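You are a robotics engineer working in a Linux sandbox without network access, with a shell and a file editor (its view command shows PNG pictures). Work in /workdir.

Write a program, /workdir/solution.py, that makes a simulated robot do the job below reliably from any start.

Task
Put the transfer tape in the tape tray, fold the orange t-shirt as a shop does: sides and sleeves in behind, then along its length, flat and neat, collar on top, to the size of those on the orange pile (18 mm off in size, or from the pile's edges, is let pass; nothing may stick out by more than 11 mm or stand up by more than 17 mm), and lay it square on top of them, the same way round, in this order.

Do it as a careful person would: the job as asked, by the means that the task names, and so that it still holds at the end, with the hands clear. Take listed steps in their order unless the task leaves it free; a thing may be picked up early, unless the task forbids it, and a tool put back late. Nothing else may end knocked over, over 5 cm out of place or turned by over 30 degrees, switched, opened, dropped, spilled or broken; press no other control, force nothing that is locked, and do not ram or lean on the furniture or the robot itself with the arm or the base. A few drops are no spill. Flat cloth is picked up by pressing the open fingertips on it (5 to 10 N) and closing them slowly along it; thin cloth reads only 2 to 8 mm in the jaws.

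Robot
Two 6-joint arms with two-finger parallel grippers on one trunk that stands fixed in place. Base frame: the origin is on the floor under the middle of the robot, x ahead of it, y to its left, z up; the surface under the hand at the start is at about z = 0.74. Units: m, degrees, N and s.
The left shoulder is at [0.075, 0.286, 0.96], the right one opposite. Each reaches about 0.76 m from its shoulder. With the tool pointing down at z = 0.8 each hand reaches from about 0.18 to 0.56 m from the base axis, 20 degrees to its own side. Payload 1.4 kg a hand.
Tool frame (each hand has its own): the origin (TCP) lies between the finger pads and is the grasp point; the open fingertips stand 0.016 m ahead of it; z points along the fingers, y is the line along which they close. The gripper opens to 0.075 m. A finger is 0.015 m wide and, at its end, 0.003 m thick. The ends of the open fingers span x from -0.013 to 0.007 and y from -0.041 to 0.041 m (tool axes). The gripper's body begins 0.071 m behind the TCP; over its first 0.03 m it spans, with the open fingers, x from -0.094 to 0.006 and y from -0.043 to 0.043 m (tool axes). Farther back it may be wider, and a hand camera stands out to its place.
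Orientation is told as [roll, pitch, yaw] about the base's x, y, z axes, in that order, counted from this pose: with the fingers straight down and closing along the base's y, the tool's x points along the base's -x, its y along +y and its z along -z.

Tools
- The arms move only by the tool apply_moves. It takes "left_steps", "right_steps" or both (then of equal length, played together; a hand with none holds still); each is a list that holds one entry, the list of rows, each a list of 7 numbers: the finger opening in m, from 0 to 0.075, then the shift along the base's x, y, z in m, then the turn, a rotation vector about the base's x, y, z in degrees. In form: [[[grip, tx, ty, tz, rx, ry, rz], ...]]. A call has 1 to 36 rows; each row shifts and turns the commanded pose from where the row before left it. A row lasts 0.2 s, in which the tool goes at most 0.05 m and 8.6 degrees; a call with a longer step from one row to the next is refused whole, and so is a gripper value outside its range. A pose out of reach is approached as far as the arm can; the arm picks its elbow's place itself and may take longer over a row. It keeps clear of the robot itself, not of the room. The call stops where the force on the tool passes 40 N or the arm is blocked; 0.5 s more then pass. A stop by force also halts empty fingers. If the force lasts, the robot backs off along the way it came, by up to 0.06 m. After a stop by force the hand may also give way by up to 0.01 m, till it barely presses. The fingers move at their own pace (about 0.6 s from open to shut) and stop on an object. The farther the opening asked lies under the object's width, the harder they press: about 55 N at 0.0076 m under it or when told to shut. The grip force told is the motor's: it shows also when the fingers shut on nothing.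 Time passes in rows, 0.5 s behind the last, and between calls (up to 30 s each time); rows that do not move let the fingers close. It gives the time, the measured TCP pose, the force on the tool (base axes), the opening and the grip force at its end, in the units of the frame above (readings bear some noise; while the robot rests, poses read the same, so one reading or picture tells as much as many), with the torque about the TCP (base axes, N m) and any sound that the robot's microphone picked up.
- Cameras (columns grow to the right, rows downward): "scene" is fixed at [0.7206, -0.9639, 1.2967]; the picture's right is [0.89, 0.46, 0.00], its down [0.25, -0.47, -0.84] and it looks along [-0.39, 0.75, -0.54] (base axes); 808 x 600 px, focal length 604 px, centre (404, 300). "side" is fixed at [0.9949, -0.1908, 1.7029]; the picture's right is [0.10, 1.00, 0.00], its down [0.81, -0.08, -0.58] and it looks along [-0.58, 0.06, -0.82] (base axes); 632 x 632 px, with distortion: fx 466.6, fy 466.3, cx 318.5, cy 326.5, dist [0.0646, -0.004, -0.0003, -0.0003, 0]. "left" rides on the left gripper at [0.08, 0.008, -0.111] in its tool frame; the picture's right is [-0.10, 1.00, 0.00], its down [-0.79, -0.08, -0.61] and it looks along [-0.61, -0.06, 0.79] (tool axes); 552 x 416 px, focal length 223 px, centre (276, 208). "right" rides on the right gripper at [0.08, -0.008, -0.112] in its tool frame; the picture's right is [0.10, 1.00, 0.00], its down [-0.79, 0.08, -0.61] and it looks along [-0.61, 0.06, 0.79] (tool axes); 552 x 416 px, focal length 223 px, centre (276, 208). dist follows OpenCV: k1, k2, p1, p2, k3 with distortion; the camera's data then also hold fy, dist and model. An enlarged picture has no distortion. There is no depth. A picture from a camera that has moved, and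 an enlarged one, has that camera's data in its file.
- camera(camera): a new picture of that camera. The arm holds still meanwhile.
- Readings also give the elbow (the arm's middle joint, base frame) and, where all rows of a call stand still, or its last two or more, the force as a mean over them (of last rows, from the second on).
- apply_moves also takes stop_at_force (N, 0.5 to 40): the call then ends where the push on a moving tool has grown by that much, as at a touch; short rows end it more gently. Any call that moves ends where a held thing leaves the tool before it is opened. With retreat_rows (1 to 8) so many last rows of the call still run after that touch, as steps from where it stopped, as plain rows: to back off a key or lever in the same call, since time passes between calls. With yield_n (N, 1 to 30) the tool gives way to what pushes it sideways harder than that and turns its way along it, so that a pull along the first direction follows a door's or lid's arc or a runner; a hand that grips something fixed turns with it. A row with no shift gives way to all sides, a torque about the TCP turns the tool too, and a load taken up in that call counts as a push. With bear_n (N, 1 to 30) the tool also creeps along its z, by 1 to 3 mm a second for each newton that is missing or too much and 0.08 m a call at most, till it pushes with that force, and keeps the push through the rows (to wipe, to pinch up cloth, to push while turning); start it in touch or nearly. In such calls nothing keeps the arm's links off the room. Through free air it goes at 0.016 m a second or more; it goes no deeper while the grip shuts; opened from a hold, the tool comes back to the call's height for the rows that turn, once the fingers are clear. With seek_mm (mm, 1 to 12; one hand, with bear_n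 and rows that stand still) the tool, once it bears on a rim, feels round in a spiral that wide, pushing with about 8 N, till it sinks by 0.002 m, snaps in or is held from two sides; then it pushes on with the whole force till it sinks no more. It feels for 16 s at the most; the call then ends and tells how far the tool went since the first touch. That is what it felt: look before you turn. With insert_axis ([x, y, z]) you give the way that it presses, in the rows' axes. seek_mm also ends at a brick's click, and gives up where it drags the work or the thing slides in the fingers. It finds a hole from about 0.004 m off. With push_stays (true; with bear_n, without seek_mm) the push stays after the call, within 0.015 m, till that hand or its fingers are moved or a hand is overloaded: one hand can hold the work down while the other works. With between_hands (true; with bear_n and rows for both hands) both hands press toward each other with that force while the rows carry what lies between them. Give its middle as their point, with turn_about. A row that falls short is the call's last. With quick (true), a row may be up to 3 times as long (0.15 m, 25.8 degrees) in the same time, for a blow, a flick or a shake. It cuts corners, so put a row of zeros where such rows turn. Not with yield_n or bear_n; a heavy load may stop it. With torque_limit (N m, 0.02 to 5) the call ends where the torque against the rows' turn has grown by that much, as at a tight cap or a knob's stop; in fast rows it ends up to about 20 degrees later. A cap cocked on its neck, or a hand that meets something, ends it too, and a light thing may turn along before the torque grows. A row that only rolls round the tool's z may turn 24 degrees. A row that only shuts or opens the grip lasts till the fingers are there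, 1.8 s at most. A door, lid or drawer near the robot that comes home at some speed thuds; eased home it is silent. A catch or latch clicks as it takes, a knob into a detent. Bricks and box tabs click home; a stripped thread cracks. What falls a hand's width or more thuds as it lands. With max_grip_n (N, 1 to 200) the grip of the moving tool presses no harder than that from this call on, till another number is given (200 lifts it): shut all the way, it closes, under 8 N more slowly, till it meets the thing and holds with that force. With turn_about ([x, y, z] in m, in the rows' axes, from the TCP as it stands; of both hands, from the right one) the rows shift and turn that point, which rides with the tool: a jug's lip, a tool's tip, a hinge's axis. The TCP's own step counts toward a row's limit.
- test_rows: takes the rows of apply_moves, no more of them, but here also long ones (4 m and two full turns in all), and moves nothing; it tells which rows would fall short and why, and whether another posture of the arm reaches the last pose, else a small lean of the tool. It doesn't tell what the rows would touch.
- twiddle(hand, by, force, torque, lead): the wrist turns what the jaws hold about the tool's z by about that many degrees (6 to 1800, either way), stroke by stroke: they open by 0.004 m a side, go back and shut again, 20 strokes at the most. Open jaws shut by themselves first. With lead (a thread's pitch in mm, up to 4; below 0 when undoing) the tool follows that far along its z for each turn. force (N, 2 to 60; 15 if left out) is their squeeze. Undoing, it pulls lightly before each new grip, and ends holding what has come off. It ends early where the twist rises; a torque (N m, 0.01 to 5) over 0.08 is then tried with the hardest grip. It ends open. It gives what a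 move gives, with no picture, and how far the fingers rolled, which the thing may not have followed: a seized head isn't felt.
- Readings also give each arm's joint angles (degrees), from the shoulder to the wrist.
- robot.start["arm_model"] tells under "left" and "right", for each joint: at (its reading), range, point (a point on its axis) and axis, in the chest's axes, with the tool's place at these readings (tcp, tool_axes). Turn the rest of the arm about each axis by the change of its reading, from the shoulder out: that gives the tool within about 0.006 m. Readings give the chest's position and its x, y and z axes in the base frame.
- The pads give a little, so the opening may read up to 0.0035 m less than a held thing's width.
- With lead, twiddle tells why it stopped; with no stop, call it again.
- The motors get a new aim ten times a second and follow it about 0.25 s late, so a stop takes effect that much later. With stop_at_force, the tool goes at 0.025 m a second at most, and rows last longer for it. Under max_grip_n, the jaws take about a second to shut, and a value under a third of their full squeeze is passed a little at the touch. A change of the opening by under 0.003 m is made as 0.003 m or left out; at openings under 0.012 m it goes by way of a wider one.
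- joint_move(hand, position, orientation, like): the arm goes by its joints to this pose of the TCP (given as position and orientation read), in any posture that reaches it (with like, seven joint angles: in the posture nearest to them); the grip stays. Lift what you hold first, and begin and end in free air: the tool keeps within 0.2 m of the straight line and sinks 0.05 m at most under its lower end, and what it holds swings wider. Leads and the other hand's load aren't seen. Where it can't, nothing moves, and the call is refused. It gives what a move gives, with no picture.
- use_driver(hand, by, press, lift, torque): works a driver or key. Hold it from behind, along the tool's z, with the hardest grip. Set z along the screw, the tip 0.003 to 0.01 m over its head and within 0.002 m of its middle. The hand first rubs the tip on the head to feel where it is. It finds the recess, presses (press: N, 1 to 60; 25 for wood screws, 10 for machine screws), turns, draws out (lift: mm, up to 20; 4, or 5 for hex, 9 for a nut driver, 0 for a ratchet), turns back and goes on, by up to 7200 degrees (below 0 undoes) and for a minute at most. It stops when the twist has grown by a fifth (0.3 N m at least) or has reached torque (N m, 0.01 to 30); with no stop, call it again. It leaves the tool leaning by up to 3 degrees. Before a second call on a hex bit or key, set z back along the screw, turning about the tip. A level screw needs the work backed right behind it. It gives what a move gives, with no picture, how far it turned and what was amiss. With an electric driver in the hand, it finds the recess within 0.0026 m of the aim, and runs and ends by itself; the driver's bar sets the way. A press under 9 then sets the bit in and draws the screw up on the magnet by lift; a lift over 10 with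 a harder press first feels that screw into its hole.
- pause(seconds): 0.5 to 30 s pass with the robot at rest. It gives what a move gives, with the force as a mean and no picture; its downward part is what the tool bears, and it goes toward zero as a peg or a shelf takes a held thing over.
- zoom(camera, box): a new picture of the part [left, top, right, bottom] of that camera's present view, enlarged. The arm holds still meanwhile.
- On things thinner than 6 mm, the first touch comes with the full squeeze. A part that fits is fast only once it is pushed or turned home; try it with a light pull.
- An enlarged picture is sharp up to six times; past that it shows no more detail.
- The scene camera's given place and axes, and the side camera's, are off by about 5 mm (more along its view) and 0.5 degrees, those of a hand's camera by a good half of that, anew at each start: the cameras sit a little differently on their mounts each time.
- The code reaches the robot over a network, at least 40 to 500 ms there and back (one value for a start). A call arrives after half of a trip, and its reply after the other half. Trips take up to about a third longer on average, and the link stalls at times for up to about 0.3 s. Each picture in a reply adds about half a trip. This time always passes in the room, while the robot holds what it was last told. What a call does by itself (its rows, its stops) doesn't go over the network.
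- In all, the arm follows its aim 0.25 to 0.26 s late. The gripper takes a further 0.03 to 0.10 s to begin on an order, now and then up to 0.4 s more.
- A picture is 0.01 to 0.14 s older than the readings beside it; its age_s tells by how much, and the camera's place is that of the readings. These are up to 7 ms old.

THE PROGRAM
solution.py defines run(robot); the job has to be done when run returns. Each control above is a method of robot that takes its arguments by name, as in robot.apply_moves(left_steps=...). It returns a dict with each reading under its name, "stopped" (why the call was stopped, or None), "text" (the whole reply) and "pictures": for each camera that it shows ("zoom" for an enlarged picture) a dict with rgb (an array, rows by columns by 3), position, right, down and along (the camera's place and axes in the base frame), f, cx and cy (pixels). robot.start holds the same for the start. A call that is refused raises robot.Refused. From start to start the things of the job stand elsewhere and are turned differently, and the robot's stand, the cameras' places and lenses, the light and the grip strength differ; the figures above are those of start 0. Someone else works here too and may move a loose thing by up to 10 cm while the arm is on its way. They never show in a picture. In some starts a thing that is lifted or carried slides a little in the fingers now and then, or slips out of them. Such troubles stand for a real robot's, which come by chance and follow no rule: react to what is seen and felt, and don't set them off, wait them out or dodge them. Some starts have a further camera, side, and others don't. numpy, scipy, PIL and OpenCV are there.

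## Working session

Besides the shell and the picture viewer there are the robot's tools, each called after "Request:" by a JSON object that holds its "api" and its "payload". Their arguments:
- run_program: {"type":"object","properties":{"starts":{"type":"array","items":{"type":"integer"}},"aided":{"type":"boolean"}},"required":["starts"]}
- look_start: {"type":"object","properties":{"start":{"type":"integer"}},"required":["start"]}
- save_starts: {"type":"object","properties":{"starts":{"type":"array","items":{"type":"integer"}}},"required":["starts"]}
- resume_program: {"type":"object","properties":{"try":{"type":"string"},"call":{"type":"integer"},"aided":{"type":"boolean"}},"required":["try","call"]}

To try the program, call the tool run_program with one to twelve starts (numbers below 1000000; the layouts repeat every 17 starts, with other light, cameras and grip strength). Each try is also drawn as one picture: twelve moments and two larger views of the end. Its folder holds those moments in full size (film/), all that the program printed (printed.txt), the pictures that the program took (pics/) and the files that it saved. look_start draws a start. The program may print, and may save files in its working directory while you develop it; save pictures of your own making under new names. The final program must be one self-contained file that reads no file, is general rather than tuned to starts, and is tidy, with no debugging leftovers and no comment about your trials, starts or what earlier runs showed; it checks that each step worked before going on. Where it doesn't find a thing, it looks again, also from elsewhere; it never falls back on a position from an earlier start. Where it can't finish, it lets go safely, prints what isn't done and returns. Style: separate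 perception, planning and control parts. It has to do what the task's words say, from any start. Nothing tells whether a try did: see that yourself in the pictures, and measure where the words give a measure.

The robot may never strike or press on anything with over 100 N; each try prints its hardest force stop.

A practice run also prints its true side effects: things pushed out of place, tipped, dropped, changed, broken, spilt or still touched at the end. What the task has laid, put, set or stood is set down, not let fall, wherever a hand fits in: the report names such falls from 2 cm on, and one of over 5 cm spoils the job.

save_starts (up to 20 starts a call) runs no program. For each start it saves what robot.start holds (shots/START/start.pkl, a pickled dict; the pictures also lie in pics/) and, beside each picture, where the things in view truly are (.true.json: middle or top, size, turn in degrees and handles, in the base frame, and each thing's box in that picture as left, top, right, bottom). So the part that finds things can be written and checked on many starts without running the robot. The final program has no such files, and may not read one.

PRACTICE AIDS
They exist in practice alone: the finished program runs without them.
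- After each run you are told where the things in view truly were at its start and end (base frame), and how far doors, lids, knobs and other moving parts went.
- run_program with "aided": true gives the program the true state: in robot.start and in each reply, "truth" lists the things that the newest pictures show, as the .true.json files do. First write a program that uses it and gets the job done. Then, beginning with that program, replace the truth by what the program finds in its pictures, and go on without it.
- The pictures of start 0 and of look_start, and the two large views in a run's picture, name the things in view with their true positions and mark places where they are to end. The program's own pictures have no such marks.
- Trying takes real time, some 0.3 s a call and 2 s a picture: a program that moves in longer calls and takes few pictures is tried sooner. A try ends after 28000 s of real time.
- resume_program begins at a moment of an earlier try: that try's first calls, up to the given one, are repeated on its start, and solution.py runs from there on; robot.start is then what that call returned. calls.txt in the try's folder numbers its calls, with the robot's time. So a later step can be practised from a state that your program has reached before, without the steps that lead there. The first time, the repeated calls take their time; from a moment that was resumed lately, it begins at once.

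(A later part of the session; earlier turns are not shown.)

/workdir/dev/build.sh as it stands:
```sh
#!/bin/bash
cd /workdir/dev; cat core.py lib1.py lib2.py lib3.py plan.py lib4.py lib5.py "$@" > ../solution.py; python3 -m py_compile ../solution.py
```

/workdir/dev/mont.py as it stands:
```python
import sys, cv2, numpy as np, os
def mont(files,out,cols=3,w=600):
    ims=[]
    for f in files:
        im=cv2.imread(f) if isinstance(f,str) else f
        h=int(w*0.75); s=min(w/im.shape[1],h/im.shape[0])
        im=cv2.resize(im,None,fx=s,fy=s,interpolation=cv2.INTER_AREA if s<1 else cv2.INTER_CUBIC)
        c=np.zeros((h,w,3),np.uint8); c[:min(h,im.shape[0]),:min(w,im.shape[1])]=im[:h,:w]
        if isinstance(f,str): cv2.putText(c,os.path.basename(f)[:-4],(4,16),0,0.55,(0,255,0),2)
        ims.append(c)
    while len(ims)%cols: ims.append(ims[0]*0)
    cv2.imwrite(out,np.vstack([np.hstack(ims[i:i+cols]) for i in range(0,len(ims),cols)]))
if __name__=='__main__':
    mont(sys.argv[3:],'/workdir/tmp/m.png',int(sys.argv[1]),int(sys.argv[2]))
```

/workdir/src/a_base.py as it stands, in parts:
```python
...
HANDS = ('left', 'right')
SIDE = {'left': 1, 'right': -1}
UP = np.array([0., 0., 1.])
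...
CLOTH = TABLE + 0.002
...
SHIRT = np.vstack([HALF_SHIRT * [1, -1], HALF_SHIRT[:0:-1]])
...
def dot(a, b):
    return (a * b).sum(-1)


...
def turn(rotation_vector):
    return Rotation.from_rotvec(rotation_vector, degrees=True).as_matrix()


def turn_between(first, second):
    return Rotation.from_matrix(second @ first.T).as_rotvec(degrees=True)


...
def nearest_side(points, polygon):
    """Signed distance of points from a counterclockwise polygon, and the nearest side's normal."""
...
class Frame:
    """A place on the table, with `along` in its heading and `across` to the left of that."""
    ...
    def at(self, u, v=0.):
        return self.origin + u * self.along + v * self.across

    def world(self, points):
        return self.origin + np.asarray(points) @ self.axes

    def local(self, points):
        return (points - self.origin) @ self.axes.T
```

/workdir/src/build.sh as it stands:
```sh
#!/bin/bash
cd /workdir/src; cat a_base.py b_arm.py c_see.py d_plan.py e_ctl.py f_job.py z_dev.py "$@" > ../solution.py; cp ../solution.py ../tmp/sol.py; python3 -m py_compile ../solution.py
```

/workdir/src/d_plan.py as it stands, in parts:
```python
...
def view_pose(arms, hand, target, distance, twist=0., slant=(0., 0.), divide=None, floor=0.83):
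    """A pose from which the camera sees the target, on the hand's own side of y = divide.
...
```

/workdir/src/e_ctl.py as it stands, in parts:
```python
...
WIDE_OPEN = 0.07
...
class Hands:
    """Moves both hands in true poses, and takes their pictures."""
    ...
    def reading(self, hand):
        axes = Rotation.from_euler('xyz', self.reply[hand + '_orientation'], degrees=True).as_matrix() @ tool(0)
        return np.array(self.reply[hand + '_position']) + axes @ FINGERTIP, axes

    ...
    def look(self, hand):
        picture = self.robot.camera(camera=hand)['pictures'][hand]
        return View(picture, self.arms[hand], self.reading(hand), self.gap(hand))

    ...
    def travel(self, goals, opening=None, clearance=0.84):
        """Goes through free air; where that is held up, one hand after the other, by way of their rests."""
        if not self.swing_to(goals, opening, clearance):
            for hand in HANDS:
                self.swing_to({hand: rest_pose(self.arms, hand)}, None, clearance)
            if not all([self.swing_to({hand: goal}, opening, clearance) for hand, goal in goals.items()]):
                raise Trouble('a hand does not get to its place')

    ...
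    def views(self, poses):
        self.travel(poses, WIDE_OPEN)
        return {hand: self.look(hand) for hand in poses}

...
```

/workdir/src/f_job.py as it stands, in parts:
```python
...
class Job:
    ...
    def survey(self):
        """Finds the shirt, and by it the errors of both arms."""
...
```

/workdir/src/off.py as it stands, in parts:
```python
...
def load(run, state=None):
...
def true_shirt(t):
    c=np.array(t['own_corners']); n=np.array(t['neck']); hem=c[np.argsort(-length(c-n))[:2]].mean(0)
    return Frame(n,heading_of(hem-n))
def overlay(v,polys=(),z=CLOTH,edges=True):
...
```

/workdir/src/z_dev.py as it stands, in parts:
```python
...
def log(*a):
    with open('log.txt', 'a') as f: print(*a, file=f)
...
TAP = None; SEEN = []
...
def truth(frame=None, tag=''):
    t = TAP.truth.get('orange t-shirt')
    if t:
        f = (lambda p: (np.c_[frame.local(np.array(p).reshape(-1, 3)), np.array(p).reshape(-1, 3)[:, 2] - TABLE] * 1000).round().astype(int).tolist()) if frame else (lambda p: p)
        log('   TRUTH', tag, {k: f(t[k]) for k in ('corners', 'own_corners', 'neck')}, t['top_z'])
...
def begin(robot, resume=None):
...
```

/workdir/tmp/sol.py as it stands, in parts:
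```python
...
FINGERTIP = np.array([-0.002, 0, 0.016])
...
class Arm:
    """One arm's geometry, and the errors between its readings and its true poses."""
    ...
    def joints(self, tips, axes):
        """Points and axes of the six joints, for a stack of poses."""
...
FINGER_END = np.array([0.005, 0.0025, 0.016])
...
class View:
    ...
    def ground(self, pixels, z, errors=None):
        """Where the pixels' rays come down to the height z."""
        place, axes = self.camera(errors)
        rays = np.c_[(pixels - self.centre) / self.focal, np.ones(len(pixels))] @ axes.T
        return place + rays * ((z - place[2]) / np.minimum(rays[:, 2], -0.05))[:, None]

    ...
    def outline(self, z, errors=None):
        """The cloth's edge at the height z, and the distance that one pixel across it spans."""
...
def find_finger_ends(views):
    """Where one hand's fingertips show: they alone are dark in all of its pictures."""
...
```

```bash
cd /workdir; cat > tmp/prep.py <<'E'
import sys; sys.path.insert(0,'/workdir/src')
from off import *
out={}
for d in sorted(glob.glob('/workdir/runs/022_*')):
  run=d.split('/')[-1]; arms,views=load(run)
  fr=true_shirt(views[3].truth['orange t-shirt'])
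  for hand in HANDS:
    L_=[]; vs=[v for v in views[:18] if v.hand==hand]; ends=find_finger_ends(vs)
    for v in vs:
        c0,C0=v.given_place,v.given_axes; tip=v.reading[0]; x=np.zeros(6)
        def cam(e): R=turn(e[3:6]); return tip+e[:3]/1000+R@(c0-tip),R@C0
        v.camera=cam
        for reach in (0.08,0.06,0.04,0.025,0.015,0.01,0.007,0.007):
            o,sp=v.outline(CLOTH,x); L=fr.local(o.points); dd,n=nearest_side(L,SHIRT)
            g=(abs(dd)<reach)&(dot(n@fr.axes,o.normals)>0.85)&(sp<0.006); off=dot(L,n)[g]-dd[g]
            f=lambda x:np.r_[(dot(fr.local(v.ground(v.edge[g],CLOTH,x)),n[g])-off)/sp[g],x/[8,8,8,5,5,5]]
            r=least_squares(f,x,loss='soft_l1'); x=r.x
        rays=np.c_[(v.edge[g]-v.centre)/v.focal,np.ones(g.sum())]; N=n[g]@fr.axes
        L_.append(dict(rays=rays,N=N,off=off+N@fr.origin,sp=sp[g],c=c0,C=C0,reading=v.reading,x=x,rms=np.sqrt(np.mean(r.fun**2)),ends=ends,gap=v.gap,f=v.focal,local=L[g],n=n[g]))
    out[run,hand]=L_
pickle.dump(out,open('/workdir/tmp/corr.pkl','wb'))
E
python3 tmp/prep.py; cat > tmp/a.py <<'E'
import sys; sys.path.insert(0,'/workdir/src')
from off import *
np.set_printoptions(precision=1)
D=pickle.load(open('/workdir/tmp/corr.pkl','rb'))
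for k in [('022_start112','right'),('022_start115','left'),('022_start104','left'),('022_start106','right')]:
    arm=Arm(np.array([0.06,0.3*SIDE[k[1]],0.96])); print(k)
    for d in D[k]:
        pts,ax=arm.joints(d['reading'][0][None],d['reading'][1][None]); A=np.array([np.cross(ax[0,1],UP),ax[0,1],UP]); R=d['reading'][1]; x=d['x']
        print('  n',len(d['off']),'%.1f'%d['rms'],'world',x,'arm',A@x[:3],A@x[3:],'tool',R.T@x[:3],R.T@x[3:],'tip',(d['reading'][0]*100).round())
E
python3 tmp/a.py
```

```text
('022_start112', 'right')
  n 208 0.3 world [  0.3  16.8 -12.8   5.4   6.8   5. ] arm [ -6.2  15.7 -12.8] [2.3 8.3 5. ] tool [ 7.7 15.7 11.9] [-3.   8.3 -4.7] tip [ 35. -42. 101.]
  n 335 0.5 world [  2.2 -14.6 -10.3  -1.6   8.    4.9] arm [ -4.1 -14.2 -10.3] [1.9 8.  4.9] tool [  5.  -14.4   9.7] [-2.3  8.  -4.6] tip [ 35. -17. 101.]
  n 275 0.3 world [-17.2   7.3  -7.2   1.5   3.6   4.7] arm [-17.7   6.1  -7.2] [1.2 3.7 4.7] tool [  8.7 -16.6   6.9] [ 4.5  3.1 -2.7] tip [ 58. -23.  83.]
  n 224 0.4 world [ -5.5 -16.4 -24.7  -0.1   8.1   5.3] arm [ -9.9 -14.3 -24.7] [2.2 7.9 5.3] tool [ 16.4 -14.5  20.7] [-3.6  7.9 -4.4] tip [ 54. -16.  92.]
  n 325 0.7 world [35.2  3.4  4.2  0.6  2.6  5.2] arm [34.9 -6.   4.2] [1.3 2.4 5.2] tool [-27.  -23.1   1.8] [-3.6  1.5 -4.4] tip [ 35. -21.  81.]
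  n 344 0.8 world [  6.  -21.6 -12.1  -3.9   7.    4.4] arm [-10.4 -19.9 -12.1] [1.9 7.8 4.4] tool [20.2  2.2 15.3] [-7.2  1.1 -5.6] tip [ 28. -18.  84.]
  n 326 0.7 world [  7.7 -15.4   4.6  -1.2   6.4   4. ] arm [ -1.6 -17.2   4.6] [2.4 6.  4. ] tool [ -6.4 -14.3  -8.4] [ 2.8  6.5 -2.7] tip [26. -9. 81.]
  n 247 0.6 world [-2.1  8.4 -5.8 -1.2  6.6  4.4] arm [-2.2  8.4 -5.8] [-1.3  6.6  4.4] tool [7.4 1.3 7.3] [ 7.3  1.4 -3.2] tip [ 31. -23.  82.]
  n 324 0.6 world [ -0.6 -18.8  -9.1   0.4   7.1   4.6] arm [ -6.8 -17.6  -9.1] [2.8 6.5 4.6] tool [-13.7 -14.7   5.8] [ 5.2  5.8 -3.4] tip [ 40. -11.  96.]
('022_start115', 'left')
  n 180 0.3 world [ -4.8 -13.9  -2.9  -1.9   4.4   2.2] arm [ -9.8 -10.9  -2.9] [-0.   4.7  2.2] tool [ 10.1 -10.9   1.7] [-0.2  4.8 -2.1] tip [ 35.  42. 101.]
  n 369 0.6 world [-2.3 13.2  4.4  2.5  5.1  1.9] arm [-7.4 11.1  4.4] [0.2 5.6 1.9] tool [ 6.9 11.  -5.4] [-0.4  5.6 -1.9] tip [ 36.  17. 101.]
  n 255 0.1 world [-4.2  1.  -4.   0.1  5.5  1.4] arm [-4.2  0.8 -4. ] [-0.2  5.5  1.4] tool [-0.6  5.4  2.1] [-4.4  0.9 -3.5] tip [59. 16. 83.]
  n 225 0.2 world [-9.2 15.1 -2.9  1.7  5.5  1.8] arm [-14.3  10.4  -2.9] [-0.5  5.7  1.8] tool [14.3 10.5 -2.3] [-0.2  5.7 -1.9] tip [52. 10. 90.]
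  n 312 0.8 world [-4.4 14.9 -1.7  2.1  5.4  1.7] arm [-9.7 12.2 -1.7] [-0.1  5.8  1.7] tool [14.5  5.2 -2.9] [ 2.5  4.8 -2.7] tip [38. 16. 82.]
  n 361 0.8 world [ 6.6 25.   3.4  3.7  1.5  1.9] arm [-14.5  21.4   3.4] [1.3 3.8 1.9] tool [25.3 -6.1  0.8] [ 3.3  2.6 -1.4] tip [29. 14. 84.]
  n 315 0.6 world [ 4.5 13.6 10.5  4.3  3.3  1.4] arm [-4.7 13.5 10.5] [1.4 5.2 1.4] tool [ -0.5  12.7 -12.4] [-3.5  3.1 -3.1] tip [27.  5. 81.]
  n 251 0.6 world [ 0.2 -0.   2.6  3.9  4.8  1.7] arm [0.2 0.  2.6] [3.  5.3 1.7] tool [ 0.4 -0.2 -2.6] [-5.6 -1.1 -2.7] tip [33. 19. 82.]
  n 295 0.5 world [ 2.5 11.6  2.4  1.2  5.6  1.6] arm [-0.5 11.9  2.4] [-0.2  5.7  1.6] tool [-9.3  4.5 -6.4] [-4.3  2.1 -3.5] tip [41. 10. 95.]
('022_start104', 'left')
  n 91 0.3 world [-3.2 10.6 -0.1  1.6 -3.  -0.7] arm [ 1.1 11.  -0.1] [ 0.3 -3.4 -0.7] tool [-1.2 11.   0.3] [-0.2 -3.4  0.7] tip [ 35.  42. 100.]
  n 387 0.6 world [-0.1 -4.3  3.8 -0.6 -3.7 -0.5] arm [ 1.7 -3.9  3.8] [ 1.  -3.6 -0.5] tool [-2.2 -4.  -3.5] [-1.  -3.6  0.6] tip [ 35.  17. 101.]
  n 254 0.1 world [ 1.8 -4.  -0.1  0.5 -1.7 -0.4] arm [ 2.7 -3.5 -0.1] [ 0.8 -1.6 -0.4] tool [ 2.9 -2.4  2.2] [ 1.2 -0.7  1.2] tip [59.  7. 83.]
  n 268 0.3 world [-9.6 -0.8  2.2  0.2 -5.  -0.1] arm [-9.1 -3.1  2.2] [ 1.4 -4.8 -0.1] tool [ 6.5  6.9 -2.8] [ 3.7 -2.2  2.5] tip [55.  6. 90.]
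  n 349 0.7 world [ 0.4 -3.9  3.5 -1.2 -3.5 -0.3] arm [ 2.4 -3.1  3.5] [ 0.8 -3.6 -0.3] tool [-4.5 -1.5 -2.2] [-2.4 -2.6  1.1] tip [38.  9. 82.]
  n 315 0.7 world [ -2.7 -10.2   3.2  -2.8  -3.1  -0.2] arm [ 7.  -7.9  3.2] [ 1.  -4.  -0.2] tool [-9.   4.1 -4.8] [-4.1 -0.3 -0.5] tip [29.  8. 84.]
  n 294 0.8 world [ -5.1 -10.5  -4.2  -1.8  -4.3  -1. ] arm [  3.5 -11.1  -4.2] [ 1.6 -4.3 -1. ] tool [ 4.9 -9.6  6.3] [ 2.  -3.9  1.8] tip [25.  0. 81.]
  n 262 0.7 world [-2.3 -6.6 -0.7  0.5 -4.5 -0.5] arm [ 0.1 -7.  -0.7] [ 2.  -4.1 -0.5] tool [ 6.4 -2.3  1.9] [ 3.1 -3.2  1.1] tip [34. 12. 82.]
  n 305 0.6 world [-1.7  0.5 -1.8 -1.4 -3.9 -0.3] arm [-1.8 -0.2 -1.8] [ 0.4 -4.1 -0.3] tool [0.2 1.8 1.7] [ 3.4 -1.6  1.7] tip [40.  3. 95.]
('022_start106', 'right')
  n 182 0.2 world [-7.6 -4.4 -0.5 -2.6 -4.3 -1. ] arm [-5.4 -6.9 -0.5] [-0.7 -5.  -1. ] tool [ 5.4 -6.9 -0.1] [ 0.9 -5.   0.9] tip [ 35. -42. 101.]
  n 294 0.6 world [-4.4  2.8  6.5  0.3 -4.5 -0.8] arm [-2.9  4.3  6.5] [-1.5 -4.3 -0.8] tool [ 2.   4.4 -6.8] [ 1.6 -4.3  0.6] tip [ 35. -17. 101.]
  n 251 0.1 world [ 0.3  0.5 -0.6 -2.4 -0.8 -0.8] arm [ 0.3  0.5 -0.6] [-2.4 -0.9 -0.8] tool [0.1 0.2 0.7] [-0.4 -2.6  0.1] tip [ 60. -21.  83.]
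  n 243 0.2 world [-8.2 -0.5 10.7  0.2 -3.9 -0.9] arm [-8.   2.  10.7] [-1.  -3.8 -0.9] tool [  3.8   2.  -12.9] [ 1.2 -3.8  0.5] tip [ 52. -16.  90.]
  n 198 0.5 world [-3.7 -3.5 10.5 -1.  -4.  -0.7] arm [-4.2 -3.  10.5] [-1.5 -3.8 -0.7] tool [  1.8  -0.1 -11.5] [ 3.4 -2.4 -0.3] tip [ 39. -24.  82.]
  n 345 0.7 world [ 3.1  3.9  5.4  2.  -4.  -0.4] arm [4.7 1.9 5.4] [-0.3 -4.4 -0.4] tool [-2.5 -3.6 -5.9] [ 4.1 -1.4  1.1] tip [ 31. -23.  84.]
  n 291 0.8 world [-1.2  5.4 -0.8  0.  -5.1 -0.2] arm [ 1.5  5.3 -0.8] [-2.3 -4.5 -0.2] tool [1.  5.4 1.2] [-0.  -5.1  0. ] tip [ 25. -15.  82.]
  n 262 0.7 world [-5.9 -1.5  0.9 -3.3 -5.2 -0.3] arm [-5.5 -2.6  0.9] [-2.2 -5.8 -0.3] tool [-0.2 -6.1 -0.9] [-4.5 -4.2 -0.5] tip [ 33. -28.  82.]
  n 319 0.9 world [-5.  -3.3  0.4  0.  -4.9 -0.5] arm [-5.7 -1.9  0.4] [-1.3 -4.7 -0.5] tool [ 3.8 -4.6 -0.5] [-1.5 -4.7 -0.3] tip [ 38. -15.  96.]
```

```bash
cd /workdir; cat > tmp/a.py <<'E'
import sys; sys.path.insert(0,'/workdir/src')
from off import *
np.set_printoptions(precision=1)
D=pickle.load(open('/workdir/tmp/corr.pkl','rb'))
def motion(arm,reading,e,cache={}):
    k=id(reading)
    if k not in cache:
        P,A=(p[0] for p in arm.joints(reading[0][None],reading[1][None])); w=dot(A,np.cross(reading[0]-0.116*reading[1][:,2]-P,-UP))/0.3; cache[k]=P,A,w
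    P,A,w=cache[k]; Rs=turn(A*(e[:6]+e[6:12]*w+e[23:29]*np.tanh(w/0.03))[:,None])
    R=turn(np.r_[e[21:23],0]); t=arm.base-R@arm.base+e[18:21]/1000
    for Ri,p in zip(Rs,P): t=t+R@(p-Ri@p); R=R@Ri
    return R,t
def res(arm,d,e):
    R,t=motion(arm,d['reading'],e); c=R@(d['c']+d['C']@e[12:15]/1000)+t; C=R@d['C']@turn(e[15:18]); r=d['rays']@C.T
    X=c+r*((CLOTH-c[2])/r[:,2])[:,None]; return (dot(X,d['N'])-d['off'])/d['sp']
def tipres(d,e):
    ends=(FINGER_END+[0,d['gap']/2,0])*[[1,-1,1],[1,1,1]]-FINGERTIP; X=d['reading'][0]+ends@d['reading'][1].T
    s=(X-d['c']-d['C']@e[12:15]/1000)@(d['C']@turn(e[15:18])); return (np.array([276,208])+d['f']*s[:,:2]/s[:,2:]-d['ends']).ravel()
models={'base':np.r_[[4]*6,[1e-3]*6,[3]*3,[.4]*3,[30]*3,1e-3,1e-3,[1e-3]*6],'sag':np.r_[[4]*6,[1]*6,[3]*3,[.4]*3,[30]*3,1e-3,1e-3,[1e-3]*6],'tilt':np.r_[[4]*6,[1]*6,[3]*3,[.4]*3,[30]*3,1,1,[1e-3]*6],'lash':np.r_[[4]*6,[1]*6,[3]*3,[.4]*3,[30]*3,1e-3,1e-3,[0.5]*6]}
T=[];E=[]
for k,ds in D.items():
    arm=Arm(np.array([0.06,0.3*SIDE[k[1]],0.96])); ds=[d for d in ds if d['rms']<1.2]; out=[]
    for name,S in models.items():
        f=lambda x:np.r_[np.concatenate([res(arm,d,x*S) for d in ds])/3,x]
        e=least_squares(f,np.zeros(len(S)),loss='soft_l1',max_nfev=15).x*S; out.append((name,np.sqrt(np.mean(np.concatenate([res(arm,d,e) for d in ds])**2)),e))
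    e=out[1][2]; T.append(np.mean([tipres(d,e) for d in ds],0)); E.append(e)
    print(k[0][9:],k[1][0],len(ds),' '.join('%.2f'%o[1] for o in out),'q',e[:6],'sag',e[7:12],'mount',e[12:18],'base',e[18:21],'tip',T[-1])
print(np.mean(T,0),np.std(T,0)); print(np.mean(E,0)); print(np.std(E,0))
E
python3 tmp/a.py
```

```text
102 l 9 1.20 0.78 0.74 0.75 q [ 0.2 -4.   2.5 -2.3 -0.3 -0.3] sag [ 1.6 -1.9  3.6  1.1  2.4] mount [-1.6 -4.5  2.7 -0.1 -0.2 -0. ] base [-9.  -0.9 -7. ] tip [-1.1  3.2  2.1  2.8]
102 r 9 1.05 0.77 0.77 0.75 q [-0.  -2.   0.7 -0.3  0.   0.2] sag [ 0.7 -0.7  4.5  2.3  0.7] mount [ 1.  -3.2  0.2  0.2  0.  -0. ] base [-3.4 -1.1 -5.6] tip [-1.5  2.8 -0.1  2.9]
104 l 9 1.17 0.86 0.84 0.84 q [ 0.4 -1.5  0.8 -2.7 -0.7  0.9] sag [ 0.9 -1.3  4.6  2.   0.6] mount [-0.3 -6.1  0.1 -0.4  0.   0. ] base [-14.1  -2.9   2.7] tip [-1.9  7.   3.2  6.9]
104 r 9 1.12 0.71 0.70 0.71 q [-0.7 -2.7  1.6  4.7 -1.6 -4.4] sag [ 1.2 -1.4  6.   4.4  0.3] mount [-1.  -1.8  2.6  0.7  0.2  0.1] base [18.3  2.  -8.5] tip [-1.1  2.9  1.   2.8]
106 l 9 1.23 0.89 0.78 0.87 q [-0.2 -3.7  2.8  3.3 -1.   0.8] sag [ 1.7 -2.1  3.4  0.8  1.4] mount [ 2.8  0.  -1.   0.  -0.2 -0.3] base [15.8 -3.1 -9. ] tip [-1.8  0.4  1.2  0.8]
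106 r 9 1.14 0.79 0.78 0.76 q [ 0.3 -2.5  1.5 -1.5  1.2  0.7] sag [ 1.2 -2.9  6.3  0.4  1. ] mount [-1.  -1.2 -5.8 -0.6 -0.3 -0.2] base [-12.6   0.8  -7.5] tip [-1.1  0.3  0.7  0.5]
107 l 9 1.05 0.80 0.78 0.72 q [-0.1 -1.8  0.6  0.1 -0.6  0.3] sag [ 0.8 -1.2  4.   1.1  1.2] mount [-1.5  1.9  2.3  0.4 -0.   0.1] base [-3.8  0.3 -4.4] tip [-0.3  2.8  2.2  2.6]
107 r 9 1.15 0.88 0.80 0.86 q [-0.2 -2.2  1.5  1.9  0.1 -0.8] sag [ 0.9 -1.9  3.9  1.2  7.8] mount [ 2.3 -1.5  1.4 -0.5  0.2  0. ] base [ 6.2  1.6 -9.1] tip [0.7 2.1 0.8 2.1]
108 l 9 1.08 0.83 0.79 0.78 q [ 0.3 -2.1  0.5  0.1  0.5  0.7] sag [ 0.7 -0.   2.5  0.8  1.7] mount [ 0.6 -2.   4.  -0.1 -0.2 -0.1] base [-0.3  0.5 -6.2] tip [-0.8  3.6  2.8  3.5]
108 r 9 1.09 0.73 0.69 0.68 q [ 0.3 -2.4  1.8  1.8  0.8  3.4] sag [ 1.  -1.   5.   3.6  0.4] mount [ 0.5 -3.5  7.9  0.   0.   0.1] base [10.1 -2.3 -3.4] tip [-0.6  4.1  1.1  4.2]
110 l 9 1.09 0.74 0.74 0.72 q [-0.3 -2.5  1.8  0.2 -0.9 -3.7] sag [ 0.9 -1.7  5.1  1.8  0.8] mount [-1.2 -1.1  0.6  0.2  0.   0. ] base [ 0.8  1.9 -5.9] tip [-1.3  3.4  0.1  3.3]
110 r 9 1.29 0.90 0.79 0.90 q [ 0.2 -2.8  2.3  1.1  1.2  0.1] sag [ 1.1 -1.6  4.9  3.1  1.1] mount [-2.5 -2.7  5.1  0.4 -0.2 -0. ] base [ 7.1  1.9 -4.2] tip [-2.6  3.7  1.1  4.3]
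111 l 9 1.15 0.74 0.73 0.71 q [ 0.1 -3.6  2.6  3.8  0.9  0.7] sag [ 1.5 -1.4  4.7  3.2  0.2] mount [-0.5 -0.4  0.9  0.5 -0.1 -0. ] base [19.3  1.  -5.8] tip [-1.7  4.9  1.2  4.5]
111 r 9 1.25 1.02 0.83 0.98 q [-0.2 -4.2  3.1  0.7 -0.7 -4.2] sag [ 1.8 -2.9  3.3  1.1  1.2] mount [ 0.7 -0.3  0.7 -0.   0.3  0.1] base [  3.4   1.6 -15.2] tip [-0.6 -1.7 -0.3 -2.4]
112 l 9 1.22 0.77 0.78 0.74 q [-0.5 -2.6  1.7  0.  -1.9 -0.4] sag [ 1.  -1.   4.5  2.6  0.2] mount [-2.3 -2.5  5.7  0.4  0.2  0.4] base [ 2.7 -0.9 -3.1] tip [0.2 3.9 2.9 3.4]
112 r 9 6.60 5.19 5.36 5.03 q [ -2.  -19.    4.9  17.6  -3.4  -8.3] sag [  8.8  -6.7   0.4 -10.2   0.4] mount [ -9.4 -12.4  57.9  -0.7   0.1   0.2] base [ 58.4   2.8 -21.7] tip [-11.7   6.5  55.9  11.8]
113 l 9 1.10 0.78 0.77 0.78 q [ 0.3 -1.8  0.2  0.   0.9  1.1] sag [ 0.7 -0.6  4.5  1.7  0.5] mount [ 2.1 -3.2  6.3 -0.2 -0.  -0.1] base [-4.9 -0.2 -3.5] tip [-2.5  5.3  1.4  5.3]
113 r 9 1.29 0.94 0.92 0.92 q [-0.1 -2.2  1.7 -1.8 -0.3  3. ] sag [ 1.  -2.8  6.8  3.1  1.2] mount [ 2.3 -6.5  5.  -0.  -0.3 -0.3] base [-12.8  -3.9  -1.7] tip [-2.5  5.4  1.6  6.2]
114 l 9 1.17 0.94 0.86 0.89 q [ 0.1 -1.8  1.1  4.8 -0.6  0.4] sag [ 1.  -1.9  4.4  1.6  3.1] mount [-3.2 -1.9  0.2  0.1  0.1  0.2] base [17.4 -1.9 -7.5] tip [-1.2  4.6  2.2  4. ]
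114 r 9 1.23 0.72 0.71 0.69 q [ 0.2 -2.6  1.6 -1.   1.1 -1.7] sag [ 0.9 -1.5  5.1  1.6  3.1] mount [-0.5 -2.1  1.2  0.   0.  -0. ] base [-6.4  1.6 -6.6] tip [-1.9  1.9 -0.2  1.6]
115 l 9 1.25 0.85 0.76 0.76 q [-0.1 -2.2  1.2  6.1 -0.6 -2. ] sag [ 1.2 -1.5  4.4  1.8  6.6] mount [-0.4 -2.  -4.4  0.2 -0.1 -0.1] base [23.7  2.  -5.2] tip [-1.3  5.2  1.8  5.3]
115 r 9 1.17 0.79 0.74 0.78 q [ 0.1 -2.8  2.4 -0.9  0.8  0.5] sag [ 1.1 -2.   6.   2.4  0.7] mount [ 1.7 -0.8  5.3  0.3 -0.1 -0.2] base [-2.4  0.3 -6.4] tip [-1.1  0.3 -0.3  0.9]
116 l 9 1.13 0.73 0.73 0.73 q [ 0.4 -2.5  1.2 -0.5  1.5 -0.4] sag [ 0.9 -1.   5.   0.6  0.4] mount [ 0.5 -2.2  2.5 -0.1  0.3  0.2] base [-4.1  3.4 -2.7] tip [-2.2  3.5  1.5  4.1]
116 r 9 1.14 0.86 0.78 0.81 q [-0.4 -2.6  1.5  0.1  0.  -0.9] sag [ 1.2 -2.   4.2  1.6  2.6] mount [ 0.9 -4.5 -1.2 -0.2 -0.1 -0.1] base [-3.7  2.3 -7.6] tip [-1.4  2.3  0.5  2.1]
[-1.7  3.3  3.5  3.5] [ 2.2  2.  11.   2.6]
[-0.1 -3.3  1.7  1.5 -0.1 -0.6  0.   1.4 -1.8  4.5  1.4  1.7 -0.4 -2.7  4.2  0.  -0.  -0.   4.4  0.3 -6.5 -0.  -0.  -0.  -0.   0.   0.   0.   0. ]
[ 0.5  3.4  1.   4.1  1.1  2.5  0.   1.6  1.2  1.3  2.6  1.9  2.4  2.7 11.6  0.3  0.2  0.2 15.4  2.   4.5  0.   0.   0.   0.   0.   0.   0.   0. ]
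```

```bash
cd /workdir; cat > tmp/b.py <<'E'
exec(open('/workdir/tmp/a.py').read().split('models=')[0])
S=np.r_[[4]*6,[2]*6,[3]*3,[.4]*3,[30]*3,1e-3,1e-3,[1e-3]*6]
L=[];R_=[]
for k,ds in D.items():
    arm=Arm(np.array([0.06,0.3*SIDE[k[1]],0.96])); alld=ds
    if k==('022_start112','right'): ds=ds[:4]+ds[5:]
    f=lambda x:np.r_[np.concatenate([res(arm,d,x*S) for d in ds])/3,x]
    e=least_squares(f,np.zeros(len(S)),loss='soft_l1',max_nfev=15).x*S
    if k==('022_start112','right'):
        print(e,[round(np.sqrt(np.mean(res(arm,d,e)**2)),1) for d in alld])
        arms,views=load(k[0]); v=[v for v in views[:18] if v.hand=='right'][4]; fr=true_shirt(views[3].truth['orange t-shirt']); d=alld[4]
        R,t=motion(arm,d['reading'],e); v.camera=lambda e_=None:(R@(d['c']+d['C']@e[12:15]/1000)+t,R@d['C']@turn(e[15:18])); a=overlay(v,[fr.world(SHIRT)])
        x=d['x']; v.camera=lambda e_=None:(v.reading[0]+x[:3]/1000+turn(x[3:])@(v.given_place-v.reading[0]),turn(x[3:])@v.given_axes); b=overlay(v,[fr.world(SHIRT)])
    for d in ds: L.append(np.c_[d['local'],d['n'],res(arm,d,e)*d['sp'],d['sp']])
L=np.vstack(L); np.save('/workdir/tmp/L.npy',L)
im=np.full((900,1300,3),255,np.uint8)
d,n=nearest_side(L[:,:2],SHIRT); P=L[:,:2]-d[:,None]*n+n*L[:,4:5]*8
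for p in P[L[:,5]<0.002]: cv2.circle(im,(int(650+p[1]*1900),int(70+p[0]*1600)),1,(200,0,0),-1)
cv2.polylines(im,[np.c_[650+SHIRT[:,1]*1900,70+SHIRT[:,0]*1600].astype(np.int32)],True,(0,0,255),1)
cv2.imwrite('/workdir/tmp/m.png',np.hstack([im,cv2.resize(np.vstack([a,b]),(597,900))]))
E
python3 tmp/b.py
```

```text
[ -0.3  -3.    3.4   9.6  -1.3  -4.9  -0.    2.3  -4.5  12.3   4.2  13.    0.1  -2.5  -1.    0.1   0.3   0.4  37.8   3.1 -12.8   0.   -0.   -0.   -0.    0.    0.    0.    0. ] [np.float64(0.7), np.float64(1.2), np.float64(2.6), np.float64(1.6), np.float64(48.2), np.float64(1.4), np.float64(1.0), np.float64(2.0), np.float64(1.2)]
```

View /workdir/tmp/m.png

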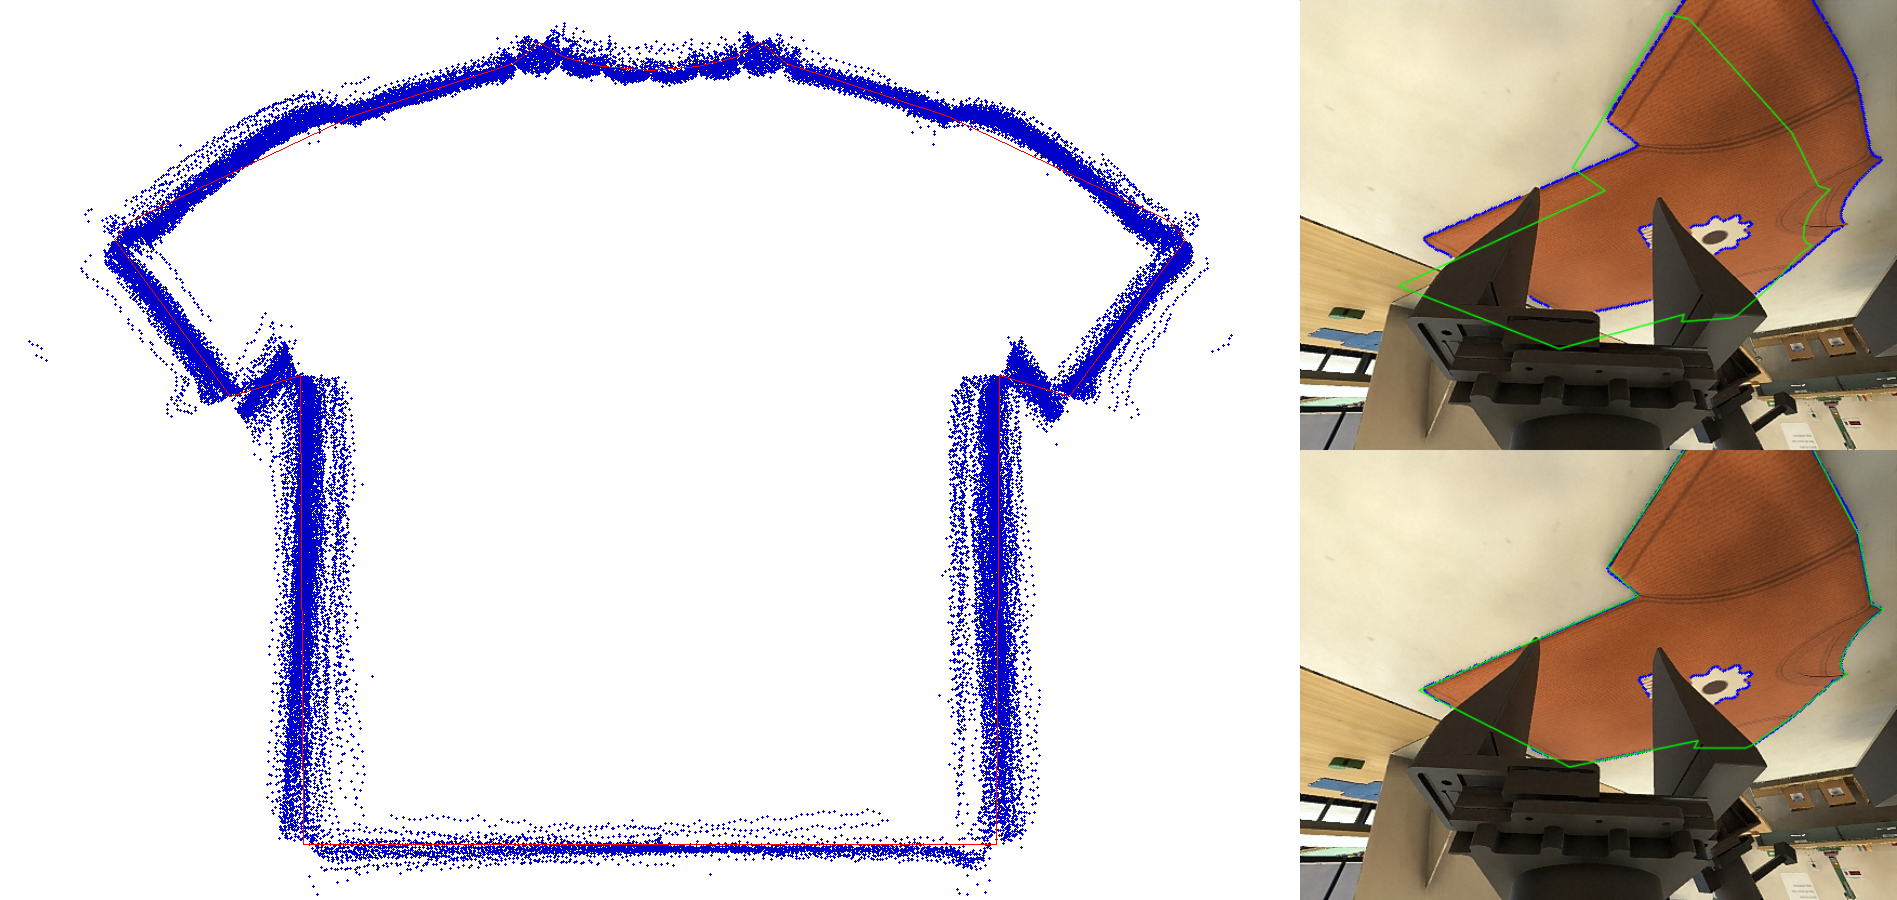

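```bash
cd /workdir; cat runs/022_start112/calls.txt | head -20; cat > tmp/c.py <<'E'
import sys; sys.path.insert(0,'/workdir/src')
from off import *
np.set_printoptions(precision=3)
seen=pickle.load(open('/workdir/runs/022_start112/seen.pkl','rb'))
arms,views=load('022_start112')
shirt=Frame([0.1968,0.0125],-8)
i=4
for spot, distance, twist, slant in (((0.42, 0.13), 0.24, 80, (15, 0)), ((0.40, 0.10), 0.32, 0, (15, 0)),
                                             ((0.19, 0.20), 0.2, -30, (20, -15)), ((0.12, 0.21), 0.24, -90, (0, 0)),
                                             ((0.03, 0.09), 0.22, 20, (0, 0)), ((0.13, 0.2), 0.22, 80, (0, 10)),
                                             ((0.2, 0.08), 0.36, 45, (0, 0))):
    for hand in HANDS:
        target = max((shirt.at(spot[0], side * spot[1]) for side in (1, -1)), key=lambda p: SIDE[hand] * p[1])
        p=view_pose(arms, hand, target, distance, SIDE[hand] * twist, (slant[0], SIDE[hand] * slant[1]), shirt.at(spot[0])[1], 0.81)
        v=views[i]; print(seen[i][0],hand,p[0],(v.reading[0]-p[0])*1000,turn_between(p[1],v.reading[1]),seen[i][2]['age_s']); i+=1
E
python3 tmp/c.py; ls runs/022_start112/pics | head -30
```

```text
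1 2.4 s apply_moves
2 2.6 s camera
3 3.0 s camera
4 5.3 s apply_moves
5 5.5 s camera
6 5.9 s camera
7 10.3 s apply_moves
8 10.5 s camera
9 10.8 s camera
10 14.7 s apply_moves
11 14.9 s camera
12 15.3 s camera
13 17.4 s apply_moves
14 17.7 s camera
15 18.0 s camera
16 20.9 s apply_moves
17 21.2 s camera
18 21.5 s camera
19 25.6 s apply_moves
20 25.9 s camera
8 left [0.611 0.139 0.826] [-0.196 -3.205  1.848] [ 0.326 -0.141 -0.617] 0.024
9 right [ 0.582 -0.226  0.83 ] [-2.956 -1.518 -3.852] [-0.267  0.599  0.683] 0.045
11 left [0.54  0.086 0.905] [ 0.731  1.394 -6.793] [-0.321  0.903  0.813] 0.049
12 right [ 0.528 -0.158  0.913] [13.846  0.565  2.879] [ 1.504 -1.634  0.146] 0.047
14 left [0.417 0.182 0.81 ] [0.021 0.257 6.837] [-0.115 -0.887 -0.189] 0.039
15 right [ 0.362 -0.21   0.81 ] [-12.972  -3.395   3.455] [-1.912  2.083  0.01 ] 0.023
17 left [0.335 0.175 0.84 ] [ 0.011 -1.608 -1.872] [-0.157 -0.155  0.434] 0.053
18 right [ 0.275 -0.184  0.84 ] [ 4.946  2.178 -1.283] [ 1.204 -0.065 -0.224] 0.037
20 left [0.274 0.103 0.819] [0.333 0.646 3.339] [-0.62  -0.284 -0.846] 0.028
21 right [ 0.26  -0.09   0.812] [-1.794 -1.94   1.003] [ 0.427 -0.332  0.861] 0.022
23 left [0.365 0.223 0.82 ] [-0.249 -0.149 -1.509] [ 0.094 -0.034 -0.069] 0.029
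24 right [ 0.31  -0.234  0.82 ] [-1.586 -0.273  0.497] [0.278 0.114 0.334] 0.053
26 left [0.415 0.123 0.951] [-1.708  0.761  0.928] [0.036 0.662 0.59 ] 0.032
27 right [ 0.388 -0.112  0.959] [11.22   6.369 -1.671] [ 1.297 -2.503 -1.25 ] 0.039
000_left.json
000_left.png
000_right.json
000_right.png
000_scene.json
000_scene.png
000_side.json
000_side.png
002_left.json
002_left.png
003_right.json
003_right.png
006_left.json
006_left.png
007_right.json
007_right.png
009_left.json
009_left.png
011_right.json
011_right.png
013_left.json
013_left.png
014_right.json
014_right.png
017_left.json
017_left.png
018_right.json
018_right.png
020_left.json
020_left.png
```

```bash
cd /workdir/src; cat > x2.py <<'E'
def views(self, poses):
    self.travel(poses, WIDE_OPEN)
    for k in range(4):
        log(TAP.calls, *['%s %s %s' % (h[0], ((self.reading(h)[0] - poses[h][0]) * 1000).round(1), self.reply[h + '_joint angles']) for h in poses])
        out = {hand: self.look(hand) for hand in poses}
        self.reply = self.robot.pause(seconds=0.5)
    return out
Hands.views = views
def main(robot):
    job = begin(robot)
    job.survey()
E
./build.sh x2.py
```

```text
(no output)
```

Request:
{"api": "run_program", "payload": {"starts": [112], "aided": true}}

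```text
start 112: the program ran to its end; ended at 97 s after 117 calls; force stops 0; side effects: none; picture: runs/023_start112/film.png
truly, at the start (base frame, m): transfer tape middle [0.537, -0.424, 0.75], turned -27.0 degrees; tape tray top [0.5, 0.4, 0.744], turned -90.0 degrees; orange t-shirt middle [0.416, 0.002, 0.742], its own corners (two of the hem, then the upper outer ends) [[0.653, -0.209, 0.742], [0.695, 0.153, 0.743], [0.322, 0.289, 0.743], [0.259, -0.256, 0.743]], the middle of its top edge [0.194, 0.028, 0.742], 100% lying open; folded orange t-shirt middle [0.291, -0.441, 0.771], turned -93.0 degrees; folded orange t-shirt middle [0.289, -0.453, 0.75], turned -96.0 degrees; tape tray middle [0.5, 0.4, 0.754], turned -90.0 degrees
truly, at the end (base frame, m): transfer tape middle [0.537, -0.424, 0.75], turned -27.0 degrees; tape tray top [0.5, 0.4, 0.744], turned -90.0 degrees; orange t-shirt middle [0.416, 0.002, 0.742], its own corners (two of the hem, then the upper outer ends) [[0.653, -0.209, 0.742], [0.695, 0.153, 0.743], [0.322, 0.289, 0.743], [0.259, -0.256, 0.743]], the middle of its top edge [0.194, 0.028, 0.742], 100% lying open; tape tray middle [0.5, 0.4, 0.754], turned -90.0 degrees; folded orange t-shirt middle [0.291, -0.441, 0.771], turned -93.0 degrees; folded orange t-shirt middle [0.289, -0.453, 0.75], turned -96.0 degrees; mailer leaflet middle [0.821, 0.08, 0.873], turned 90.0 degrees
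truly, parts that move: blue mailer tuck flap turns from 90 (shut) to 0 (open) degrees: -0 at the start, -0 to -0 on the way, -0 at the end
```

```bash
cd /workdir; cut -c1-200 runs/023_start112/log.txt | sed 's/l \[.*r \[/r [/' | head -44; cat > tmp/c.py <<'E'
import sys; sys.path.insert(0,'/workdir/src')
from off import *
np.set_printoptions(precision=1)
arms,views=load('023_start112'); fr=true_shirt(views[3].truth['orange t-shirt'])
for i,v in enumerate([v for v in views if v.hand=='right']):
    if i//4 not in (3,4,5,8): continue
    c0,C0=v.given_place,v.given_axes; tip=v.reading[0]; x=np.zeros(6)
    def cam(e): R=turn(e[3:6]); return tip+e[:3]/1000+R@(c0-tip),R@C0
    v.camera=cam
    for reach in (0.08,0.06,0.04,0.025,0.015,0.01,0.007,0.007):
        o,sp=v.outline(CLOTH,x); L=fr.local(o.points); dd,n=nearest_side(L,SHIRT)
        g=(abs(dd)<reach)&(dot(n@fr.axes,o.normals)>0.85)&(sp<0.006); off=dot(L,n)[g]-dd[g]
        f=lambda x:np.r_[(dot(fr.local(v.ground(v.edge[g],CLOTH,x)),n[g])-off)/sp[g],x/[8,8,8,5,5,5]]
        r=least_squares(f,x,loss='soft_l1'); x=r.x
    print(i//4,x,c0*1000,cam(x)[0]*1000)
E
python3 tmp/c.py
```

```text
1 r [-0.6 -0.5  0.5] [-22.6, 13.0, 0.0, 79.2, 80.4, 90.2, 0.0]
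4 r [-0.6 -0.5  0.5] [-22.6, 13.0, 0.0, 79.2, 80.4, 90.2, 0.0]
7 r [-0.6 -0.5  0.5] [-22.6, 13.0, 0.0, 79.2, 80.4, 90.2, 0.0]
10 r [-0.6 -0.5  0.5] [-22.6, 13.0, 0.0, 79.2, 80.4, 90.2, 0.0]
14 r [-0.2  3.2 -1.7] [24.1, 15.1, 0.0, 77.2, 81.2, 89.5, 1.0]
17 r [-0.2  3.3 -1.7] [24.1, 15.1, 0.0, 77.2, 81.2, 89.5, 0.9]
20 r [-0.2  3.3 -1.7] [24.1, 15.1, 0.0, 77.2, 81.2, 89.5, 0.9]
23 r [-0.2  3.3 -1.7] [24.1, 15.0, 0.0, 77.2, 81.2, 89.5, 0.9]
coarse [0.1968 0.0125 0.742 ] -8.0 0.6995887
27 r [-3.8 -1.4 -4.3] [-3.8, 60.0, 0.0, 52.8, 60.4, 67.2, 73.3]
30 r [-3.3 -1.5 -4.1] [-3.8, 60.1, 0.0, 52.6, 60.5, 67.2, 73.3]
33 r [-2.8 -1.2 -3.7] [-3.8, 60.1, 0.0, 52.5, 60.5, 67.2, 73.3]
36 r [-2.6 -1.3 -3.5] [-3.9, 60.1, 0.0, 52.5, 60.5, 67.2, 73.3]
40 r [10.8  0.9  2.4] [16.3, 50.7, 0.0, 42.5, 71.3, 89.0, 0.0]
43 r [10.8  1.   2.4] [16.3, 50.7, 0.0, 42.5, 71.3, 89.0, 0.0]
46 r [10.8  1.   2.4] [16.3, 50.7, 0.0, 42.5, 71.3, 89.0, 0.0]
49 r [10.7  1.1  2.5] [16.3, 50.7, 0.0, 42.5, 71.3, 89.0, 0.0]
53 r [-8.4 -2.6  2.6] [15.1, 13.8, 0.0, 124.9, 29.7, 80.8, -30.6]
56 r [-10.5  -3.   -0.3] [15.1, 13.8, 0.0, 125.7, 29.0, 80.8, -30.6]
59 r [-10.7  -3.1  -0.4] [15.1, 13.8, 0.0, 125.7, 29.0, 80.8, -30.6]
62 r [-10.8  -3.2  -0.4] [15.1, 13.8, 0.0, 125.7, 29.0, 80.8, -30.6]
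66 r [3.8 1.9 2.6] [43.2, 7.1, 0.0, 128.0, 47.5, 98.0, -67.6]
69 r [3.8 1.9 2.6] [43.2, 7.1, 0.0, 128.0, 47.5, 98.0, -67.6]
72 r [3.8 1.9 2.6] [43.2, 7.1, 0.0, 128.0, 47.5, 98.0, -67.6]
75 r [3.8 1.9 2.6] [43.3, 7.1, 0.0, 128.0, 47.5, 98.0, -67.6]
79 r [-1.8 -0.7  1.1] [32.1, 33.3, 0.0, 104.3, 57.1, 74.4, 34.1]
82 r [-1.9 -0.7  1.1] [32.1, 33.3, 0.0, 104.3, 57.1, 74.4, 34.1]
85 r [-1.9 -0.9  1.1] [32.1, 33.3, 0.0, 104.3, 57.1, 74.4, 34.1]
88 r [-2.  -0.9  1. ] [32.1, 33.3, 0.0, 104.3, 57.1, 74.4, 34.1]
92 r [-0.5  0.2 -0.3] [-0.5, 13.2, 0.0, 127.4, 43.3, 80.5, 66.9]
95 r [-0.5  0.2 -0.4] [-0.5, 13.2, 0.0, 127.4, 43.2, 80.5, 66.9]
98 r [-0.6  0.2 -0.4] [-0.5, 13.2, 0.0, 127.4, 43.2, 80.5, 66.9]
101 r [-0.6  0.1 -0.4] [-0.5, 13.2, 0.0, 127.4, 43.2, 80.5, 66.9]
105 r [15.4  6.3 -1.1] [19.5, 29.7, 0.0, 70.4, 78.7, 80.0, 62.9]
108 r [15.4  6.5 -0.9] [19.5, 29.6, 0.0, 70.4, 78.6, 80.0, 62.9]
111 r [15.5  6.5 -0.9] [19.5, 29.6, 0.0, 70.4, 78.6, 80.0, 62.9]
114 r [15.5  6.5 -0.9] [19.5, 29.6, 0.0, 70.4, 78.6, 80.0, 62.9]
shirt [0.1732 0.0205 0.742 ] -10.17322001397742 1.38302662959639 [[-4.1, -1.4, 0.6, -1.4, -1.8, -0.5, 0.0, 0.3, 1.9, 1.2, 1.3, 0.1, -1.3, 0.0, 2.9, 0.2, 0.1, 0.3], [-3.7, -1.9, 0.4, 6.7, -2.5, -4.8, 0
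3 [ -5.5 -16.5 -24.1  -0.1   8.2   5.3] [ 432.7 -198.1 1018.2] [ 447.3 -223.4 1008.1]
3 [ -5.4 -16.5 -24.3  -0.1   8.2   5.3] [ 432.7 -198.1 1018.3] [ 447.4 -223.5 1007.9]
3 [ -5.5 -16.5 -24.2  -0.1   8.2   5.3] [ 432.7 -198.1 1018.3] [ 447.3 -223.4 1008. ]
3 [ -5.5 -16.4 -24.1  -0.1   8.2   5.3] [ 432.7 -198.1 1018.3] [ 447.3 -223.3 1008.2]
4 [30.4  2.8  0.9  0.6  3.3  5.2] [ 284.5 -301.4  915.3] [ 329.1 -305.3  918.7]
4 [ -0.8  -4.8 -14.6  -0.1   7.4   4.9] [ 282.2 -302.2  914.2] [ 303.2 -311.8  907.2]
4 [ -0.9  -4.9 -14.4  -0.1   7.4   4.9] [ 282.1 -302.2  914.1] [ 302.9 -311.9  907.2]
4 [ -0.8  -4.8 -14.6  -0.    7.3   4.9] [ 281.9 -302.3  914.1] [ 302.7 -312.1  907. ]
5 [  5.5 -21.6 -12.2  -3.9   6.9   4.4] [ 306.8 -237.6  983. ] [ 332.9 -246.6  969.6]
5 [  5.5 -21.7 -12.3  -4.    6.9   4.4] [ 306.8 -237.5  983. ] [ 332.9 -246.6  969.6]
5 [  5.5 -21.6 -12.2  -3.9   6.9   4.4] [ 306.8 -237.5  983. ] [ 333.  -246.6  969.6]
5 [  5.5 -21.6 -12.2  -3.9   6.9   4.4] [ 306.8 -237.5  983. ] [ 333.  -246.5  969.6]
8 [ -0.4 -19.3  -9.4   0.4   7.1   4.6] [ 342.5  -77.9 1096.8] [ 357.7 -102.6 1094.2]
8 [ -0.5 -19.   -9.3   0.4   7.1   4.6] [ 342.5  -77.9 1096.8] [ 357.6 -102.2 1094.3]
8 [ -0.5 -18.9  -9.3   0.4   7.1   4.6] [ 342.5  -77.9 1096.8] [ 357.6 -102.  1094.3]
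8 [ -0.4 -18.9  -9.2   0.3   7.1   4.6] [ 342.5  -77.8 1096.8] [ 357.7 -101.8 1094.4]
```

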